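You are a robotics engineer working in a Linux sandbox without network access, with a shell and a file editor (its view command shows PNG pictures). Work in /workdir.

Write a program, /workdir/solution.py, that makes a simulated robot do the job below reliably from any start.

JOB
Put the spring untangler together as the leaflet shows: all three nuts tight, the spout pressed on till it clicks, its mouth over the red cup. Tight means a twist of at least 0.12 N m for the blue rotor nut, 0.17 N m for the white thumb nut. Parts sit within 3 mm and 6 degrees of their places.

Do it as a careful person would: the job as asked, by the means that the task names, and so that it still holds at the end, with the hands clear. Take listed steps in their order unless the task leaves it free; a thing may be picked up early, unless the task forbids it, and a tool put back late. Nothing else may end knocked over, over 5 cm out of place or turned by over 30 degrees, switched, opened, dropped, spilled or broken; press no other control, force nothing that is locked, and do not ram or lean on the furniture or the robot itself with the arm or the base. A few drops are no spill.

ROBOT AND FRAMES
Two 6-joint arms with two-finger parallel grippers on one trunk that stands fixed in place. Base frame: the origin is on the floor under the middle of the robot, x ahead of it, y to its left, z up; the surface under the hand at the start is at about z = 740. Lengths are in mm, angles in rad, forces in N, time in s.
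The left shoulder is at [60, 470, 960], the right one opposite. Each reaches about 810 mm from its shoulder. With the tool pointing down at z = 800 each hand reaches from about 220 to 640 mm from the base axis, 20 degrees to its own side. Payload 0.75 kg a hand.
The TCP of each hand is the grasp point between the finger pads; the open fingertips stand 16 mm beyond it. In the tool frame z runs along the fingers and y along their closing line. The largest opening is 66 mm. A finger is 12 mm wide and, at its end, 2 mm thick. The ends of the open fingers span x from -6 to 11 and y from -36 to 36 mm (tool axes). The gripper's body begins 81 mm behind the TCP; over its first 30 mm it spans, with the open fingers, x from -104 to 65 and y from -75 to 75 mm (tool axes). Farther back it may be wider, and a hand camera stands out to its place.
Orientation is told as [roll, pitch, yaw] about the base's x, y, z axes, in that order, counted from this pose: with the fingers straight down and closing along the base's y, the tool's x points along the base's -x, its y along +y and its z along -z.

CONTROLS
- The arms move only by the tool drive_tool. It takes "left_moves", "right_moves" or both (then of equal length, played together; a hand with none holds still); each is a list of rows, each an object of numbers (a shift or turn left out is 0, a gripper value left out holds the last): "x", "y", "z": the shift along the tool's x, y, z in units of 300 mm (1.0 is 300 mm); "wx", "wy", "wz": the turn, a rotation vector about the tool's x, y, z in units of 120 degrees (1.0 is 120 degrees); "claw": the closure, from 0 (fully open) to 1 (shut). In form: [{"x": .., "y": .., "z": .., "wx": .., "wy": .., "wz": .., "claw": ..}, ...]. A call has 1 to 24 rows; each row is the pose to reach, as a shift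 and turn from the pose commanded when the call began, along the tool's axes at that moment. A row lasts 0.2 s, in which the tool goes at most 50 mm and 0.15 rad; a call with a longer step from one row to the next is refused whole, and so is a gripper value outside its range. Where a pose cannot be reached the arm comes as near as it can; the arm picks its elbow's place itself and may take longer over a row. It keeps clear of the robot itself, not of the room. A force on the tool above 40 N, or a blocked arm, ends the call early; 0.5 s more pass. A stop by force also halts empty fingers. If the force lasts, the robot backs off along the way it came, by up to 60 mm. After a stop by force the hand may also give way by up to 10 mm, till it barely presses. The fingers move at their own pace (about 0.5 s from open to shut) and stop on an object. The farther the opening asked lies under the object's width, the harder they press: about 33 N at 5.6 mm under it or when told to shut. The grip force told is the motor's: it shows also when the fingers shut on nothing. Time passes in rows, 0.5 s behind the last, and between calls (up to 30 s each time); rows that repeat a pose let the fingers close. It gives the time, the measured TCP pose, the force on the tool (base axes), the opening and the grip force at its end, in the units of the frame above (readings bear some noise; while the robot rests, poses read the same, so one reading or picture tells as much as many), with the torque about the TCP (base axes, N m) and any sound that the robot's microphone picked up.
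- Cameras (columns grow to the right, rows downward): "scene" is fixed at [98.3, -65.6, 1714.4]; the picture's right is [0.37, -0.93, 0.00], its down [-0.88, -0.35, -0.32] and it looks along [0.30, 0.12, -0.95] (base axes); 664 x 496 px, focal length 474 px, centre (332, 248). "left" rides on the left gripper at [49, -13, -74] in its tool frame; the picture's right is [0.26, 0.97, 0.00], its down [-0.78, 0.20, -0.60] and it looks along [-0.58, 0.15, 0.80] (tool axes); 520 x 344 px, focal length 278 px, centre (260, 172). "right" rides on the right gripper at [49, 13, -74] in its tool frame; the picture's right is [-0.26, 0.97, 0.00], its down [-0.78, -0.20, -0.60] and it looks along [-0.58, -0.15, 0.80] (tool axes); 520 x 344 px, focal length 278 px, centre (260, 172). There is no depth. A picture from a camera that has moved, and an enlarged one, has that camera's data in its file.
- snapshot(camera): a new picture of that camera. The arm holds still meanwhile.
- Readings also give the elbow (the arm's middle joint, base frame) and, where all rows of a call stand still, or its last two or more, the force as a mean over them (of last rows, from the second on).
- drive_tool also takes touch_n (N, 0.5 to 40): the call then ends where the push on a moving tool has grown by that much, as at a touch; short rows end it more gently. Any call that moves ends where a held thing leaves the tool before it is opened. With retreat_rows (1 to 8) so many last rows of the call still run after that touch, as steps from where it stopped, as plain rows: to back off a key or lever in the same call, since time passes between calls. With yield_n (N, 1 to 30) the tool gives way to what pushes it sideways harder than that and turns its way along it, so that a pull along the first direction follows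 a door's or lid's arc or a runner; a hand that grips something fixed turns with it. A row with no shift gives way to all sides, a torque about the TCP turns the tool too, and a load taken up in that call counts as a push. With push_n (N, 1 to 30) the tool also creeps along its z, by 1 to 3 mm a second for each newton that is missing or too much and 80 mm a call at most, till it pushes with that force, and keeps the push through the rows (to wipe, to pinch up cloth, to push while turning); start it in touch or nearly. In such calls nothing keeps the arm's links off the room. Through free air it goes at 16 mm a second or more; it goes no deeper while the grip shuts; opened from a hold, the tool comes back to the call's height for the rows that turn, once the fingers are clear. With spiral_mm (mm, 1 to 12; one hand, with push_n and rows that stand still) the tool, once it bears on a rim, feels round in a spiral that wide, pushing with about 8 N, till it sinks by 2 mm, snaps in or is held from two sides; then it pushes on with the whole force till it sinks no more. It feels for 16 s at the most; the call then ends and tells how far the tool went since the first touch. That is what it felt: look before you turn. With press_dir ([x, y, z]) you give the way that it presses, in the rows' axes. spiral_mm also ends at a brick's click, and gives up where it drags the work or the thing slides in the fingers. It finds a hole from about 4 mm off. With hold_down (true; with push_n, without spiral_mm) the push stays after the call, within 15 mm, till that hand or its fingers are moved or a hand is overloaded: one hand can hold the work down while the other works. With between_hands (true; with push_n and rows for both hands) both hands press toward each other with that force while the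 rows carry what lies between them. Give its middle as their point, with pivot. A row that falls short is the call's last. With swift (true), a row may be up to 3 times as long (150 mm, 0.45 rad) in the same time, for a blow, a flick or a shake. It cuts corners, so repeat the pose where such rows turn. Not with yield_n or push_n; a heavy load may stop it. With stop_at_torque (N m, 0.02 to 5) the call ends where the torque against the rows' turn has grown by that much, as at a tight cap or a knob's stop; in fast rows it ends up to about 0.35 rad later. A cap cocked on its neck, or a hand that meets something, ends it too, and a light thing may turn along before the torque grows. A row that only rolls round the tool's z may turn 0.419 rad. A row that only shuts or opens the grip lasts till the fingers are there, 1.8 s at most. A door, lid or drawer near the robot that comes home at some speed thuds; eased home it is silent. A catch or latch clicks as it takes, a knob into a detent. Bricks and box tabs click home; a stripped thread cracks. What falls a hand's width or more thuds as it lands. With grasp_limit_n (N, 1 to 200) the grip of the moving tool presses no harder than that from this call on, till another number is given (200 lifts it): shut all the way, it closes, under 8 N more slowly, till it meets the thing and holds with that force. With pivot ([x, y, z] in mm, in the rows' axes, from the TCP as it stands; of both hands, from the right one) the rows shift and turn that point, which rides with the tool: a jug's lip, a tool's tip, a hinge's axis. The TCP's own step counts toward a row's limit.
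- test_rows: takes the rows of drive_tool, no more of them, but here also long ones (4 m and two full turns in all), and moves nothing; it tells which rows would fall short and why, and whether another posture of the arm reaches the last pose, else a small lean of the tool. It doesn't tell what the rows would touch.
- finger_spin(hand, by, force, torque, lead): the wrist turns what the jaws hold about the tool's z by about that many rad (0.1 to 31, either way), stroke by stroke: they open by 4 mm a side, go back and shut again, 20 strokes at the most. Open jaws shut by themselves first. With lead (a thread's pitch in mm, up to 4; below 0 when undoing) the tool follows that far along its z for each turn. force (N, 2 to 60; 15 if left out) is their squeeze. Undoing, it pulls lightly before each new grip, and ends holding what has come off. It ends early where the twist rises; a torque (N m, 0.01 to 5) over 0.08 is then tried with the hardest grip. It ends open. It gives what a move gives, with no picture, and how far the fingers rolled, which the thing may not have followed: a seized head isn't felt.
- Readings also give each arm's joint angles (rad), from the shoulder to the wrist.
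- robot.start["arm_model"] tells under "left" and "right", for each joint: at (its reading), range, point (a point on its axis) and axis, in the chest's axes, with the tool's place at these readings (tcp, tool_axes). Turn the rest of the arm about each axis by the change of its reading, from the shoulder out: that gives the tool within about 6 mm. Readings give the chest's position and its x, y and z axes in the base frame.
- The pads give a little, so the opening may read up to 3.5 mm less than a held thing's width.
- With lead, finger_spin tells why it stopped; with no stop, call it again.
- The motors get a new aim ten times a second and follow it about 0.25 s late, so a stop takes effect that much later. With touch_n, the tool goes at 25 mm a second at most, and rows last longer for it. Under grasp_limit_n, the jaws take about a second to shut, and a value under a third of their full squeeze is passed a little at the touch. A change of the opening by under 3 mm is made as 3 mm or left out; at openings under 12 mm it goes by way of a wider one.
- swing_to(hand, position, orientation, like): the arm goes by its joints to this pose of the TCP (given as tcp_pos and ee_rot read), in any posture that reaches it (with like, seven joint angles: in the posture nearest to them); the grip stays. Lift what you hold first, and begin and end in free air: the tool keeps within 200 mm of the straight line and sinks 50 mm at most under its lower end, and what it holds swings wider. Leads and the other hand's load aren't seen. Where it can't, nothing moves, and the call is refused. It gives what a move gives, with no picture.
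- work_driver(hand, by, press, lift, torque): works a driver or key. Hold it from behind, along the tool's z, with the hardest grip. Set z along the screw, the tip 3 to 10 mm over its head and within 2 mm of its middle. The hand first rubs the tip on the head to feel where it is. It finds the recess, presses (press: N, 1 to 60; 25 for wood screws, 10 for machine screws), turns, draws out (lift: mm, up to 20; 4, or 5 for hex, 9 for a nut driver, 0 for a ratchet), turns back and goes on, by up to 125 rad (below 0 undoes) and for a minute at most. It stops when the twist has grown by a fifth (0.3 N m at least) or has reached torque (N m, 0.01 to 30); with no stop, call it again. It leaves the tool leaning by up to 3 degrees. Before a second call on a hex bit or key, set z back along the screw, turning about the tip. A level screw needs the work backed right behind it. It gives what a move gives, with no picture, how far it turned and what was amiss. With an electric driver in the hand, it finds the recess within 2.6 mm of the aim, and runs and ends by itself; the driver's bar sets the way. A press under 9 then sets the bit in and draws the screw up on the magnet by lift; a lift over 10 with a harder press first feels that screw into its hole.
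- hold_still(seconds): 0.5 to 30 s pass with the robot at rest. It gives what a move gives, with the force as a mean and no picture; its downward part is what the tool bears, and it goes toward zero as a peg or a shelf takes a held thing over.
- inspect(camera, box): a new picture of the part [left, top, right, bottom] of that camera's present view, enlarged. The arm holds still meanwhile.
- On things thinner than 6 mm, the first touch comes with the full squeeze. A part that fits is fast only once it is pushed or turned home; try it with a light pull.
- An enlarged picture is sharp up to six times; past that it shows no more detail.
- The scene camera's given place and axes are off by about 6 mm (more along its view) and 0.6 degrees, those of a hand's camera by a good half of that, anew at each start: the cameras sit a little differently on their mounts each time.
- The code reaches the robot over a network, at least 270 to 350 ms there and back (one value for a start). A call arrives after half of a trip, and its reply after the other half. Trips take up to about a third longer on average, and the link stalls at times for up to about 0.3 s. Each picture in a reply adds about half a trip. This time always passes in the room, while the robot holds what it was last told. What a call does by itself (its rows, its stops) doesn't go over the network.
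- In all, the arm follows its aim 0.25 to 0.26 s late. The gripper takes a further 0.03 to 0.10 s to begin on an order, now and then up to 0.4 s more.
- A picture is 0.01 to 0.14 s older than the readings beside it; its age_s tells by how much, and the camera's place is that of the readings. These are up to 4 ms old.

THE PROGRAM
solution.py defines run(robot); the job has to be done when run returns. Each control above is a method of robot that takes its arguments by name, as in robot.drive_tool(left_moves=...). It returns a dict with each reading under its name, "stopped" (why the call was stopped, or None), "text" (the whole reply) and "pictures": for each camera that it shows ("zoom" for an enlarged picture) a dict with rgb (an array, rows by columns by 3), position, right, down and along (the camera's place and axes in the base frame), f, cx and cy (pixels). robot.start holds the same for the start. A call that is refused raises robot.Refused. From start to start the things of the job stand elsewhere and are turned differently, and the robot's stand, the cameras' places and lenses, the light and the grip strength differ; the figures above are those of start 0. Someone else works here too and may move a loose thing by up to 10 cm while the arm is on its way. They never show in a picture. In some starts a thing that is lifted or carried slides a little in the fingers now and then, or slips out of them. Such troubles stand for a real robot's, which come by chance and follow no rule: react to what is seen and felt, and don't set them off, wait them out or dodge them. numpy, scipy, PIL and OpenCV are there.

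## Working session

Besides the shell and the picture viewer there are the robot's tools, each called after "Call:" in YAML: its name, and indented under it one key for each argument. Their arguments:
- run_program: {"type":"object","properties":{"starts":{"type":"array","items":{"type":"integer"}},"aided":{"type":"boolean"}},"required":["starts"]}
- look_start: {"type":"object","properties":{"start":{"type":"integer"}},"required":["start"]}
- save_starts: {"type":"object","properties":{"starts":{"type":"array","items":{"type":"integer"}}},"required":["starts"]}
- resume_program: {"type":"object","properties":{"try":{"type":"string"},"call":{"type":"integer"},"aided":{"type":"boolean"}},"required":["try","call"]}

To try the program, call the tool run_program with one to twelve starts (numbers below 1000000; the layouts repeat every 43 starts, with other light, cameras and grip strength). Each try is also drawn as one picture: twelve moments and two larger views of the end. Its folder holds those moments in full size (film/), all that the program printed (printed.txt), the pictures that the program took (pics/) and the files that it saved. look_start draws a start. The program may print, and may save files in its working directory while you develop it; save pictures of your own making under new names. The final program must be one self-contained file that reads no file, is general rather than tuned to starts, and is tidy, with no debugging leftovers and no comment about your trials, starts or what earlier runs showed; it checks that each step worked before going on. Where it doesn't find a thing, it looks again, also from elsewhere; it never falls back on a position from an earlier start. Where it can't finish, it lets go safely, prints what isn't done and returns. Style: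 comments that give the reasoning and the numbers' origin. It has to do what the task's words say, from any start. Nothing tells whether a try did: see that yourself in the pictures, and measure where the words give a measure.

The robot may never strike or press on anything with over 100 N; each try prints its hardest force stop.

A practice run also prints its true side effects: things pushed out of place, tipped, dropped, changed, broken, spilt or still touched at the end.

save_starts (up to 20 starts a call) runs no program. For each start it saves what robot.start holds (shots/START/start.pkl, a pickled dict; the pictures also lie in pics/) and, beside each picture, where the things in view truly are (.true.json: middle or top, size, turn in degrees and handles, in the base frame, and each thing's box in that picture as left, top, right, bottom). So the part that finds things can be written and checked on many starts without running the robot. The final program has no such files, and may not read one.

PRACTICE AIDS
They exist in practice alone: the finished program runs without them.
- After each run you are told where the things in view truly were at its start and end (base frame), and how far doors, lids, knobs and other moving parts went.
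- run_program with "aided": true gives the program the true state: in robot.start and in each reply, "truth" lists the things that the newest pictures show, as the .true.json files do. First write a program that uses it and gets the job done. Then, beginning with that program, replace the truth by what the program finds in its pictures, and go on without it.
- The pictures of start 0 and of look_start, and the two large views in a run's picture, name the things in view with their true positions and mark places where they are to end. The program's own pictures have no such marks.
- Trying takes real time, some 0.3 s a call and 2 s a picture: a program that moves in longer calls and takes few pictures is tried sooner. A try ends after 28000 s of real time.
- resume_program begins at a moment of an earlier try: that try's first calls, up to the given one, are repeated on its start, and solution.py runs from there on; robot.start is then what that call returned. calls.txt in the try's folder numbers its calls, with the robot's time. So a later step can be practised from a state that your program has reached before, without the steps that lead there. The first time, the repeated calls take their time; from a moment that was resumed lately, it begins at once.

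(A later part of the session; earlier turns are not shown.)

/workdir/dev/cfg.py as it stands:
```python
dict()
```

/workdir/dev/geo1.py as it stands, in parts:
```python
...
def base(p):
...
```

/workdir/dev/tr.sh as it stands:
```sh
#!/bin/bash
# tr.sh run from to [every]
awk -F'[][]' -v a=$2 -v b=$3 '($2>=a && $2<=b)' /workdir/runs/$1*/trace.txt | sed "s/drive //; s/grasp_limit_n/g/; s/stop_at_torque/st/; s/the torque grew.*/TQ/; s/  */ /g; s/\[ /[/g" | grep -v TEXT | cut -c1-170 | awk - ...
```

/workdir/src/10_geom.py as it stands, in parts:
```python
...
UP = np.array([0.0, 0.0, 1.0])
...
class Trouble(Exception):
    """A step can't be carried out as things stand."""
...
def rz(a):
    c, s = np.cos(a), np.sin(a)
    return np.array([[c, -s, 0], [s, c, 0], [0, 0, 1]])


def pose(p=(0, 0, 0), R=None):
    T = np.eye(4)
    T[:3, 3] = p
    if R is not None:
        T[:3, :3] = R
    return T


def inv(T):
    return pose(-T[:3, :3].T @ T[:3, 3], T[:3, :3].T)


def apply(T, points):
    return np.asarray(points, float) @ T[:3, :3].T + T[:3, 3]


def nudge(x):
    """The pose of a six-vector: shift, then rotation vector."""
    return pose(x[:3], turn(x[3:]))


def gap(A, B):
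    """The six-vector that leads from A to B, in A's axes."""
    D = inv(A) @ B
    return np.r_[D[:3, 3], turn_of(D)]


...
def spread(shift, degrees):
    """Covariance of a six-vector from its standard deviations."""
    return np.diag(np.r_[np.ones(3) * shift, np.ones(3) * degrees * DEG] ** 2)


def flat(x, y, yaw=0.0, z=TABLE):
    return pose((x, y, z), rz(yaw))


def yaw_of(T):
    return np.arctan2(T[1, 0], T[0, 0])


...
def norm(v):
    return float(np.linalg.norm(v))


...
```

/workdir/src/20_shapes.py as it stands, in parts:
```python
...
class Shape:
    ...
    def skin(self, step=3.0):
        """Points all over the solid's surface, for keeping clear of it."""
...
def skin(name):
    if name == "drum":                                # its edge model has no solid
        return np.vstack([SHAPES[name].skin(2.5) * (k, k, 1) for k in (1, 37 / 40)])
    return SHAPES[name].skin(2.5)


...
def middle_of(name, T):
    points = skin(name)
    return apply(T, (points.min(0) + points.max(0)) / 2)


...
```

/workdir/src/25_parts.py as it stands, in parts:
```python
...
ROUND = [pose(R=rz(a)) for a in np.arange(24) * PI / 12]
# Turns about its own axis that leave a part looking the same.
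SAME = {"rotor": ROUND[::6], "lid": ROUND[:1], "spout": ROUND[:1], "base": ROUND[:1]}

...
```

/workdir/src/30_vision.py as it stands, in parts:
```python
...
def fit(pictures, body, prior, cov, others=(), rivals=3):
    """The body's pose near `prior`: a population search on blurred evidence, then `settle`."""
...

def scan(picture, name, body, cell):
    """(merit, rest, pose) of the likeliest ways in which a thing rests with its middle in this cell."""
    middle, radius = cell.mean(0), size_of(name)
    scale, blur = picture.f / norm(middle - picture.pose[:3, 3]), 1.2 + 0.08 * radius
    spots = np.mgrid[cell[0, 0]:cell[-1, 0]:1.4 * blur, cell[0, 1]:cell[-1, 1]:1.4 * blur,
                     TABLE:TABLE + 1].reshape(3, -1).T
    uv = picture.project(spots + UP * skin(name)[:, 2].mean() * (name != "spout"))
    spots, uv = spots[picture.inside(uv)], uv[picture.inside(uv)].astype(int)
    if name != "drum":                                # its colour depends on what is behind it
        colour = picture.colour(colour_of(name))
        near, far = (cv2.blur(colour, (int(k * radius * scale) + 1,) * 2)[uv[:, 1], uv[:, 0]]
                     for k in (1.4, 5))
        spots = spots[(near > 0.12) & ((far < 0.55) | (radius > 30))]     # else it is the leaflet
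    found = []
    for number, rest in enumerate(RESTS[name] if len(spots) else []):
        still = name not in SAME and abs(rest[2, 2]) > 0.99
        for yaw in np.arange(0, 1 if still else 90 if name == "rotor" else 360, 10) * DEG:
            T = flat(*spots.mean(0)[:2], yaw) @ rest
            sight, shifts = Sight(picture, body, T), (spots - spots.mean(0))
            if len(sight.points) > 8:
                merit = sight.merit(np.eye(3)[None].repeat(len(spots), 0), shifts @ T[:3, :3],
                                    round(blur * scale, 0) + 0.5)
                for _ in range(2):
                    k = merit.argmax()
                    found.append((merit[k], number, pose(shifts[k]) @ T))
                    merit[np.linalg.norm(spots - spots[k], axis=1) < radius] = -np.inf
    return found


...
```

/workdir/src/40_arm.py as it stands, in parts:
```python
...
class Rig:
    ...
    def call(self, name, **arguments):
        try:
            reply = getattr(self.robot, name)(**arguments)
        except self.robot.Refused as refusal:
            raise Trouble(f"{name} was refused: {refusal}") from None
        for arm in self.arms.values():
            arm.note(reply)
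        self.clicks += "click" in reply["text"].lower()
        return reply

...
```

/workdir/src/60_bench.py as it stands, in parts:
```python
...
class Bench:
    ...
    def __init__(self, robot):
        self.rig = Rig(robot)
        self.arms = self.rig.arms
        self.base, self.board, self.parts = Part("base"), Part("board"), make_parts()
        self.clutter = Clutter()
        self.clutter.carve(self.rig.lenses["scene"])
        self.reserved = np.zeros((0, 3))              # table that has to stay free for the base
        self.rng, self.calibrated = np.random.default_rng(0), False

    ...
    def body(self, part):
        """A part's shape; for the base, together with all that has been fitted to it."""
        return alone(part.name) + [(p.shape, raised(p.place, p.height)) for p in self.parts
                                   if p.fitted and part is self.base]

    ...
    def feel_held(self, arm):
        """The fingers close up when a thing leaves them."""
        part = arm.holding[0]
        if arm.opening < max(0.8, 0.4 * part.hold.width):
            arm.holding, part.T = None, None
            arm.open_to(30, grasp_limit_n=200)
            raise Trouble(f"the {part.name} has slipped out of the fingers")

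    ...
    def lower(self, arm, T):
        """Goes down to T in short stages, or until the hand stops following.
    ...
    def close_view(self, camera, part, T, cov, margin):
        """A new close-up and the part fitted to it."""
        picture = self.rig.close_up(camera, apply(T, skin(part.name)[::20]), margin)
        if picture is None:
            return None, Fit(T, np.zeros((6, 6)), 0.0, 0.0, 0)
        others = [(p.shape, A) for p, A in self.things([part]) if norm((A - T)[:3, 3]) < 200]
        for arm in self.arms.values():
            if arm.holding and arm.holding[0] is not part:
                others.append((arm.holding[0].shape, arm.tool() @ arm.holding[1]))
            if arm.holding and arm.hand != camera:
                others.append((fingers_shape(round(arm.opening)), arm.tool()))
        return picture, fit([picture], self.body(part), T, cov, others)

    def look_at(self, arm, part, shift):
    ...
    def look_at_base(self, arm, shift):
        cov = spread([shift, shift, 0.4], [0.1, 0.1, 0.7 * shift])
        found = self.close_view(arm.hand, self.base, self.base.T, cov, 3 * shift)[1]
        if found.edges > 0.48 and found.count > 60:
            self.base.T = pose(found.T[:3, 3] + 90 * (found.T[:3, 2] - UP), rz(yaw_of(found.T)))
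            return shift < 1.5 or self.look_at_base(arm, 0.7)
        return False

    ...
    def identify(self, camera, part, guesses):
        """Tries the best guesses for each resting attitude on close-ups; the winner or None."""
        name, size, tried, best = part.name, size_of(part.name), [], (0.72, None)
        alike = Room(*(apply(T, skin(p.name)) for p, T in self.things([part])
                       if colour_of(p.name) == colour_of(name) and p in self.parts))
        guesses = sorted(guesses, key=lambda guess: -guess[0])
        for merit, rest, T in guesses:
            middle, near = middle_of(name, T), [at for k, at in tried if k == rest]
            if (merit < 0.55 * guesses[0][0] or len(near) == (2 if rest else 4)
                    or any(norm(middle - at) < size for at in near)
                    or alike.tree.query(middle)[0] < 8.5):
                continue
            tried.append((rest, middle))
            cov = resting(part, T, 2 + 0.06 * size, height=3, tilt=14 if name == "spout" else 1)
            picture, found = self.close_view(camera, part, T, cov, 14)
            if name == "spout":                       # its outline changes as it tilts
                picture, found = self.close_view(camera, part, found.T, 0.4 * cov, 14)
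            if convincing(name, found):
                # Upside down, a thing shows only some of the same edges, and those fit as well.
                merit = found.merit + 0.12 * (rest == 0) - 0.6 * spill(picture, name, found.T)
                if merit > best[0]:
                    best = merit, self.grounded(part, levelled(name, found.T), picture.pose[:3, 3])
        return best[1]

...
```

```bash
cd /workdir && grep -n "drawing" runs/025_start{4,5}/printed.txt | cut -c1-150; dev/tr.sh 025_start5 186 235 | grep -v "home\|inspe\|snaps" | cut -c1-150 | tail -42
```

```text
runs/025_start4/printed.txt:6:[149 t217 r206]   drawing the base by [ -8. 104.] mm with the left hand, past ['rotor']
runs/025_start5/printed.txt:6:[152 t213 r210]   drawing the base by [-92.  56.] mm with the left hand, past ['funnel']
[195] l 3 [445.7 140.5 987.9] F [-10.7 9.7 -3.6] M [-0.08 -0.17 0.03] o 33.0 0.1 
[196] fit base left f470 e0.83 p1.00 n532 [19.47 20.3 0.26] [0.06 -0.07 -13.75] [435.17 141.42 740.02] 0.1s
[197] fit base left f481 e0.82 p1.00 n526 [0.07 0.07 0.04] [0.07 -0.05 -0.01] [435.14 141.46 740.06] 0.1s
[197] # STEP 3 put the rotor on
[198] l 2 [446. 140.4 988. ] F [-8. 7.3 -3. ] M [-0.05 -0.11 -0.01] o 33.0 0.1 {'g': 200} 
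[199] l 17 [258.8 176.8 816.1] F [0.5 -0.5 3. ] M [0.12 0.1 -0.03] o 33.0 0.1 
[200] l 2 [257.9 176.8 814.7] F [-1. 1.1 1.4] M [-0.05 -0.08 -0.05] o 65.9 0.0 
[202] fit rotor left f737 e0.85 p1.00 n197 [0.33 1.3 -0.59] [-0.26 0.07 0.05] [262.39 175.39 739.41] 0.1s
[203] l 2 [257.8 176.9 814.3] F [1. -0.6 1.5] M [0.03 0.03 0.03] o 16.3 0.0 
[204] l 5 [249.1 180. 782.8] F [1. -0.9 3.1] M [0.15 0.06 -0.04] o 16.3 0.0 
[205] fit rotor left f633 e0.82 p1.00 n198 [0.11 -0.25 0.14] [-0.19 0.09 -0.15] [262.63 175.41 739.54] 0.1s
[206] l 6 [245.3 183.3 762.2] F [0.7 -2.4 3. ] M [0.13 0.04 -0.08] o 16.3 0.1 
[207] l 1 [244.4 183.2 762.1] F [0.8 -1.2 1.2] M [-0.13 -0.16 -0.03] o 16.3 0.0 
[208] l 2 [243. 184.7 762.4] F [-1.2 1.4 3.4] M [-0.18 -0.26 0. ] o 1.8 33.2 {'g': 200} 
[209] l 8 [242.4 186.1 800.3] F [0.4 -0.7 -4.6] M [-0.13 -0.06 0.05] o 1.8 33.5 
[210] fit rotor left f500 e0.77 p0.82 n166 [-0.21 1.29 1.38] [-0.05 0.12 -0.58] [261.18 178.36 778.73] 0.1s
[211] l 24 [399.7 123.7 987.6] F [-6.1 5.2 -1.3] M [0.12 0.09 -0.04] o 1.8 32.5 
[212] l 8 [433. 121.7 887.7] F [0.7 -0.1 2.6] M [0.13 0.07 -0.05] o 1.8 33.0 
[213] fit base left f341 e0.71 p0.00 n179 [0.57 -0.07 -0.08] [0.09 0.05 0.04] [434.91 140.99 739.98] 0.2s
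[214] fit rotor left f496 e0.78 p0.94 n165 [0.44 0.35 -1.01] [0.03 -0.38 0.25] [435.01 141.88 863.85] 0.1s
[215] l 4 [434.1 120.8 876. ] F [1.8 -1. 3. ] M [0.08 0.13 -0.02] o 1.8 33.0 
[216] fit base left f278 e0.67 p1.00 n207 [-0.47 0.03 -0.03] [0.05 -0.01 -0.01] [434.84 141.4 739.95] 0.1s
[217] l 1 [431.9 121.1 874.9] F [0.4 1.1 1.7] M [-0.12 -0.11 0.07] o 1.8 33.0 
[218] l 1 [430.9 121.8 873.5] F [0.5 1. 1.3] M [-0.08 -0.12 0.09] o 1.8 33.1 
[219] l 1 [431.2 121.7 873.4] F [-2.4 2.3 2.5] M [0.03 0.17 -0.03] o 1.8 33.5 
[220] l 1 [432.5 120.7 873.3] F [-1.2 0.3 2.3] M [0.13 0.07 -0.08] o 1.8 33.0 
[221] l 1 [433.5 122.2 871.9] F [-0.8 0.6 2.6] M [0.08 0.11 -0.03] o 1.8 33.4 
[222] l 1 [431.3 121.8 872.5] F [7.3 -5. -2.5] M [0.05 -0.05 -0.01] o 1.8 33.5 
[223] l 1 [431.2 121.8 872.9] F [3.9 -2.7 -3.6] M [-0.03 -0.1 0.01] o 1.8 33.4 
[224] l 1 [432.7 120.6 876.2] F [8.1 -6.1 -2.4] M [0.09 0.09 -0.08] o 1.8 33.2 
[225] l 1 [432.7 120.7 876.7] F [8.3 -5.4 -2.5] M [0.02 0.08 0. ] o 1.8 32.8 
[226] l 1 [431.9 121.2 870.6] F [-2.5 1.4 2.1] M [-0.09 -0.11 0.05] o 1.8 33.3 
[227] l 2 [431.4 121.4 868.6] F [-0.9 0.2 2.1] M [0.11 0.11 -0.05] o 1.8 32.8 
[228] l 5 [432.7 121. 861.4] F [0.9 -1.2 3.5] M [0.14 0.1 -0.09] o 1.8 32.4 
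[229] l 5 [432.3 121.4 853.5] F [2.6 -2.1 2.9] M [0.11 0.1 -0.09] o 1.8 33.0 
[230] l 5 [432.5 121.2 845.9] F [1.2 -0.4 3.7] M [0.13 0.12 -0.06] o 1.8 33.4 
[231] l 4 [433.2 121. 843.3] F [-0.5 0.7 9.5] M [0.3 0.12 -0.07] o 1.8 33.4 
[232] fit rotor left f496 e0.84 p0.93 n139 [0.21 0.1 0.01] [-0.4 -0.15 0.2 ] [435.44 141.28 820.27] 0.1s
[232] # peck 0 [-0.83 -0.13 0.18]
[233] l 2 [433.6 120.8 843.2] F [1.6 -2.1 0.7] M [0.09 0.07 -0.03] o 15.8 0.0 {'g': 200} 
[234] l 7 [432.4 126.5 858.5] F [3.4 -3. -4.5] M [-0.06 -0.04 0.05] o 15.8 0.0 
[235] l 5 [430.9 136.8 887.8] F [-0.6 -0.8 -3.7] M [-0.12 -0.09 0.08] o 15.8 0.1 
```

```bash
cd /workdir && dev/tr.sh 025_start5 176 196 | cut -c1-150; grep -n "hardest" runs/025_start5/trace.txt | head -3 | cut -c1-200; grep -l "o 5[4-8]" runs/0{1,2}[0-9]_start*/trace.txt | head -20
```

```text
[176] l 14 [427.4 88.8 869.1] F [1. -0.7 3.2] M [0.07 0.14 0.07] o 65.9 0.1 
[178] fit base left f278 e0.78 p0.83 n602 [-0.03 0.07 -0.28] [-0.01 0.06 0.04] [506.09 101.58 739.75] 0.2s
[179] fit base left f278 e0.78 p0.83 n602 [-0.01 0.08 -0.12] [0.01 -0.02 -0.02] [505.99 101.65 739.64] 0.1s
[180] l 2 [426.9 89.3 867.5] F [-1.7 2.5 1.4] M [-0.12 -0.1 -0.06] o 33.0 0.1 
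[181] l 5 [438.6 92.4 836.6] F [-5.2 6.8 1.4] M [0.06 0.12 0.14] o 33.0 0.1 
[182] l 2 [442.1 91.5 839.6] F [2.3 -1.2 -3.1] M [-0.01 0.1 0.05] o 33.0 0.0 
[183] l 1 [442. 93.1 840. ] F [4. -3.6 -4.3] M [-0.21 -0.02 -0.03] o 33.0 0.1 
[183] home True 2
[184] fit base left f278 e0.78 p0.81 n426 [-0.19 -0.08 0.13] [0.03 0. 0.01] [505.86 101.85 739.76] 0.1s
[185] l 7 [446.6 92.9 818.1] F [-5. 6.2 1.9] M [0.21 0.07 0.03] o 33.0 0.0 
[186] l 2 [449.7 94. 818.8] F [-4.8 5.3 1.4] M [-0.05 0. -0.01] o 33.0 0.0 
[186] home True 1
[187] l 2 [450.2 94.1 819. ] F [-3.5 2.8 4.9] M [0.12 0.27 0.08] o 19.8 32.7 {'g': 200} 
[188] l 21 [356.6 150.7 817.6] F [-0.6 1.7 -0.4] M [-0.2 0.01 -0.03] o 0.0 25.9 stopped in row 20 (left hand): the held thing left the tool; the comma
[189] l 1 [356.6 150.7 817.6] F [-0.7 1. 0.6] M [-0.14 0.01 -0.01] o 0.0 25.7 
[190] l 2 [356.7 150.8 817.7] F [0.8 0.8 -0.4] M [-0.2 0. 0.01] o 33.0 0.0 
[191] l 7 [349.3 149.2 834. ] F [3.1 -5.9 -3.2] M [-0.14 -0.13 -0.11] o 33.0 0.0 
[192] l 5 [334.7 148.4 863.5] F [1.1 -0.5 -6. ] M [-0.12 -0.05 -0.1 ] o 33.0 0.1 
[193] fit base left f278 e0.31 p0.74 n467 [6.14 10.45 -0.14] [0.01 0. 1.92] [423.7 153.38 739.62] 0.2s
[194] l 24 [439.7 138.1 984. ] F [-10.2 9.5 -3.4] M [-0.07 -0.17 0. ] o 33.0 0.2 
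[195] l 3 [445.7 140.5 987.9] F [-10.7 9.7 -3.6] M [-0.08 -0.17 0.03] o 33.0 0.1 
[196] fit base left f470 e0.83 p1.00 n532 [19.47 20.3 0.26] [0.06 -0.07 -13.75] [435.17 141.42 740.02] 0.1s
465:[396]    TEXT stops so far: 1, the hardest at 40 N | stopped in row 2 (left hand): the force on the tool passed its limit at 40 N (the readings are from after the stop); the commanded pose is now 
470:[398]    TEXT stops so far: 1, the hardest at 40 N
472:[399]    TEXT stops so far: 1, the hardest at 40 N
runs/023_start4/trace.txt
runs/025_start5/trace.txt
runs/025_start9/trace.txt
```

```bash
cd /workdir && grep -h "o 5[4-8]" runs/023_start4/trace.txt runs/025_start5/trace.txt runs/025_start9/trace.txt | cut -c1-170 | head -20; grep -h "o 5[4-8]" runs/00[3-9]*/printed.txt runs/01*/printed.txt | head; grep -il "drag" runs/*/printed.txt | head -20
```

```text
[847] drive l 2 [304.1  -3.3 796.8] F [-2.   5.5  1.7] M [-0.11 -0.1  -0.03] o 55.6 9.5 {'grasp_limit_n': 12} 
[848] drive l 8 [303.   -0.7 830.3] F [ 0.8 -1.3 -4.9] M [-0.19 -0.04  0.04] o 55.6 9.4  
[850] drive l 15 [384.5 142.8 972.9] F [-0.7  0.8  0.8] M [-0.11 -0.04  0.04] o 55.6 9.8  
[853] drive l 4 [384.3 139.8 963.8] F [ 0.3 -0.8  3.2] M [0.09 0.17 0.02] o 55.6 9.6  
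[854] drive l 1 [383.2 138.4 962.8] F [-1.8  0.9  2.9] M [ 0.14  0.08 -0.02] o 55.6 9.6  
[855] drive l 1 [384.5 138.6 962.6] F [0.2 0.2 1.7] M [0.09 0.15 0.05] o 55.6 9.5  
[856] drive l 1 [383.8 138.3 962.2] F [-0.8  0.9  2.6] M [ 0.16  0.09 -0.05] o 55.6 9.6  
[857] drive l 2 [383.4 138.6 958.8] F [-4.5  3.4  0.4] M [-0.14 -0.11  0.05] o 55.6 10.0  
[858] drive l 2 [383.8 138.4 958.3] F [0.2 1.2 2. ] M [0.1  0.06 0.01] o 55.6 10.0  
[859] drive l 2 [383.6 138.9 954.2] F [-3.3  2.2  0.3] M [-0.14 -0.14 -0.02] o 55.6 9.4  
[860] drive l 5 [383.7 139.4 945.9] F [ 5.5 -5.3  0.2] M [ 0.11  0.14 -0.02] o 55.6 9.4  
[164] drive l 2 [382.9  26.3 797.5] F [ 0.5 -2.3  1.6] M [0.09 0.13 0.04] o 54.7 10.1 {'grasp_limit_n': 12} 
[165] drive l 7 [381.7  29.8 831.3] F [ 0.2 -1.1 -4.3] M [-0.11 -0.12 -0.04] o 54.7 10.3  
[167] drive l 23 [423.7 328.3 825.4] F [ 0.9 -1.6  3.5] M [0.01 0.15 0.05] o 54.7 10.2  
[169] drive l 6 [424.1 328.6 800.4] F [ 1.8 -1.6  2.5] M [0.02 0.17 0.03] o 54.7 10.0  
[170] drive l 4 [425.9 327.6 796.5] F [1.  0.  7.1] M [0.09 0.19 0.05] o 54.4 10.1  
[439] drive r 2 [ 246.8 -401.9 1102.3] F [2.5 0.6 0.1] M [ 0.08 -0.05  0.03] o 56.0 0.0 {'grasp_limit_n': 200} 
[440] drive r 7 [ 247.9 -403.3 1119.7] F [-3.  -1.  -5.1] M [-0.03 -0.23  0.01] o 56.0 0.0  
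[441] drive r 5 [ 248.7 -402.5 1152.2] F [-3.5 -0.9 -6. ] M [ 0.05 -0.18  0.01] o 56.0 0.0  
[445] drive r 1 [ 249.  -402.6 1153. ] F [2.8 1.1 3.3] M [ 0.01  0.06 -0.01] o 56.0 0.1  
```

```bash
cd /workdir && python3 - <<'E'
import re
def sub(f, a, b, n=1):
    s = open('src/' + f).read(); assert s.count(a) >= 1, (f, a); open('src/' + f, 'w').write(s.replace(a, b) if n == 0 else s.replace(a, b, n))
sub('40_arm.py', '''        self.clicks += "click" in reply["text"].lower()
''', '''        heard = reply["text"].partition("heard:")[2].partition("\\n")[0]
        self.clicks += "click" in heard or "snap" in heard
''')
sub('25_parts.py', '''SAME = {"rotor": ROUND[::6], "lid": ROUND[:1], "spout": ROUND[:1], "base": ROUND[:1]}''',
 '''SAME = {"rotor": ROUND[::6], **dict.fromkeys(("lid", "spout", "base", "board"), ROUND[:1])}''')
sub('30_vision.py', '''def scan(picture, name, body, cell):''', '''def tempered(name, found, prior, cov, eye):
    """One picture tells distance only by apparent size, and an edge may show 0.3 mm off. So along
    the line of sight the prior gets back some of the say that the fit has taken from it."""
    ray = apply(inv(found.T), eye) - middle_of(name, np.eye(4))
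    noise = spread(0.1, 0.1)
    noise[:3, :3] += np.outer(ray, ray) * (0.6 / np.ptp(skin(name)[:, :2], axis=0).min()) ** 2
    stiff, kept = np.linalg.inv(cov), np.linalg.inv(np.eye(6) + found.information @ noise)
    return found.T @ nudge(np.linalg.solve(kept @ found.information + stiff,
                                           (np.eye(6) - kept) @ stiff @ gap(found.T, prior)))


def scan(picture, name, body, cell):''')
sub('60_bench.py', '''        return picture, fit([picture], self.body(part), T, cov, others)
''', '''        found = fit([picture], self.body(part), T, cov, others)
        found.T = tempered(part.name, found, T, cov, picture.pose[:3, 3])
        return picture, found
''')
sub('60_bench.py', '''        part.T = None
        raise Trouble(f"the {part.name} isn't where it was")
''', '''        self.mirages.append((part.name, middle_of(part.name, part.T)))
        part.T = None
        raise Trouble(f"the {part.name} isn't where it was")
''')
sub('60_bench.py', '''        self.rng, self.calibrated''', '''        self.mirages = []                             # where a close look didn't find a part
        self.rng, self.calibrated''')
sub('60_bench.py', '''        guesses = sorted(guesses, key=lambda guess: -guess[0])
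''', '''        # From afar, the same thing would be mistaken for the part again.
        wrong = [at for kind, at in self.mirages if kind == name and camera == "scene"]
        guesses = sorted((guess for guess in guesses
                          if all(norm(middle_of(name, guess[2]) - at) > 12 for at in wrong)),
                         key=lambda guess: -guess[0])
''')
sub('60_bench.py', '''        cov = spread([shift, shift, 0.4], [0.1, 0.1, 0.7 * shift])''', '''        cov = spread([shift, shift, 0.2], [0.1, 0.1, 0.7 * shift])''')
sub('60_bench.py', '''            self.base.T = pose(found.T[:3, 3] + 90 * (found.T[:3, 2] - UP), rz(yaw_of(found.T)))
''', '''            # It stands level on the table, and what counts is where its upper end is.
            self.base.T = flat(*apply(found.T, 90 * UP)[:2], yaw_of(found.T), self.base.T[2, 3])
''')
E
echo "dict(last=2)" > dev/cfg.py; cat dev/t4.py | head -40; ./build.sh dev/full.py
```

```text
exec(open('/workdir/dev/fake.py').read())
CELLS=[np.array([(x+a*160,y+b*190,TABLE) for a,b in product((0,1),repeat=2)]) for x in range(190,660,160) for y in range(-370,380,190)]
def go(k):
    r=Fake(k); rig=Rig(r); t0=time.time(); out={}
    tiles=[(c,rig.close_up('scene',np.vstack([c,c+(0,0,50)]),30)) for c in CELLS]; tiles=[t for t in tiles if t[1]]
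    names=['base','board','spout','lid','cup','funnel','rotor','blue nut','white nut','drum']
    for c,p in tiles:
        for n in names: out.setdefault(n,[]).extend(scan(p,n,alone(n),c))
        p.cache.clear()
    txt='%d '%k; ims=[]
    for n in names:
        f=sorted(out[n],key=lambda x:-x[0]); lead=[]; part=Part(n)
        for m,j,T in f:
            same=[U for _,i,U in lead if i==j]
            if len(same)<(4 if j==0 else 2) and m>0.55*f[0][0] and all(norm(middle_of(n,T)-middle_of(n,U))>size_of(n) for U in same): lead.append((m,j,T))
        cs=[np.array(t['centre']) for t in r.truth if NAMES[t['name']]==n]; res=[]
        for m,j,T in lead:
            p=rig.close_up('scene',apply(T,skin(n)[::20]),10); s=2+0.06*size_of(n); mid=pose(middle_of(n,T)); 
            cov=seen_from(mid,T,(s,s,1),(14,14,6) if n=='spout' else (1,1,6))+seen_from(p.pose,T,(.1,.1,4),.01)
            g=fit([p],alone(n),T,spinless(part,cov))
            if n=='spout': g=fit([p],alone(n),g.T,cov*.4)
            res.append((g.merit,g,j,p))
        res.sort(key=lambda x:-x[0])
        txt+=' | %s: '%n+' '.join('%.0f/%.0f%s%s'%(100*g.edges,100*g.paint,'' if j==0 else 'r%d'%j,'*' if cs and min(norm((middle_of(n,g.T)-c)[:2]) for c in cs)<28 else '') for m,g,j,p in res[:4 if n=='white nut' else 2])
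        if n=='spout':
            t=[t for t in r.truth if NAMES[t['name']]==n][0]; g=res[0][1]; txt+=' tilt %.0f/%.0f ht %.0f/%.0f'%(tilt_of(g.T)/DEG,t['tilt'],np.ptp(apply(g.T,skin(n))[:,2]),np.ptp(t['foot_top_z'])); im=drawfit(res[0][3],alone(n),g.T)
    return txt,cv2.resize(im,(332,248),interpolation=cv2.INTER_AREA)
from multiprocessing import Pool
cv2.setNumThreads(1); ims=[]
for t,im in Pool(2).imap(go,[int(a) for a in sys.argv[1:]]): print(t); ims.append(im)
sheet(ims,c=4)
2642 solution.py
```

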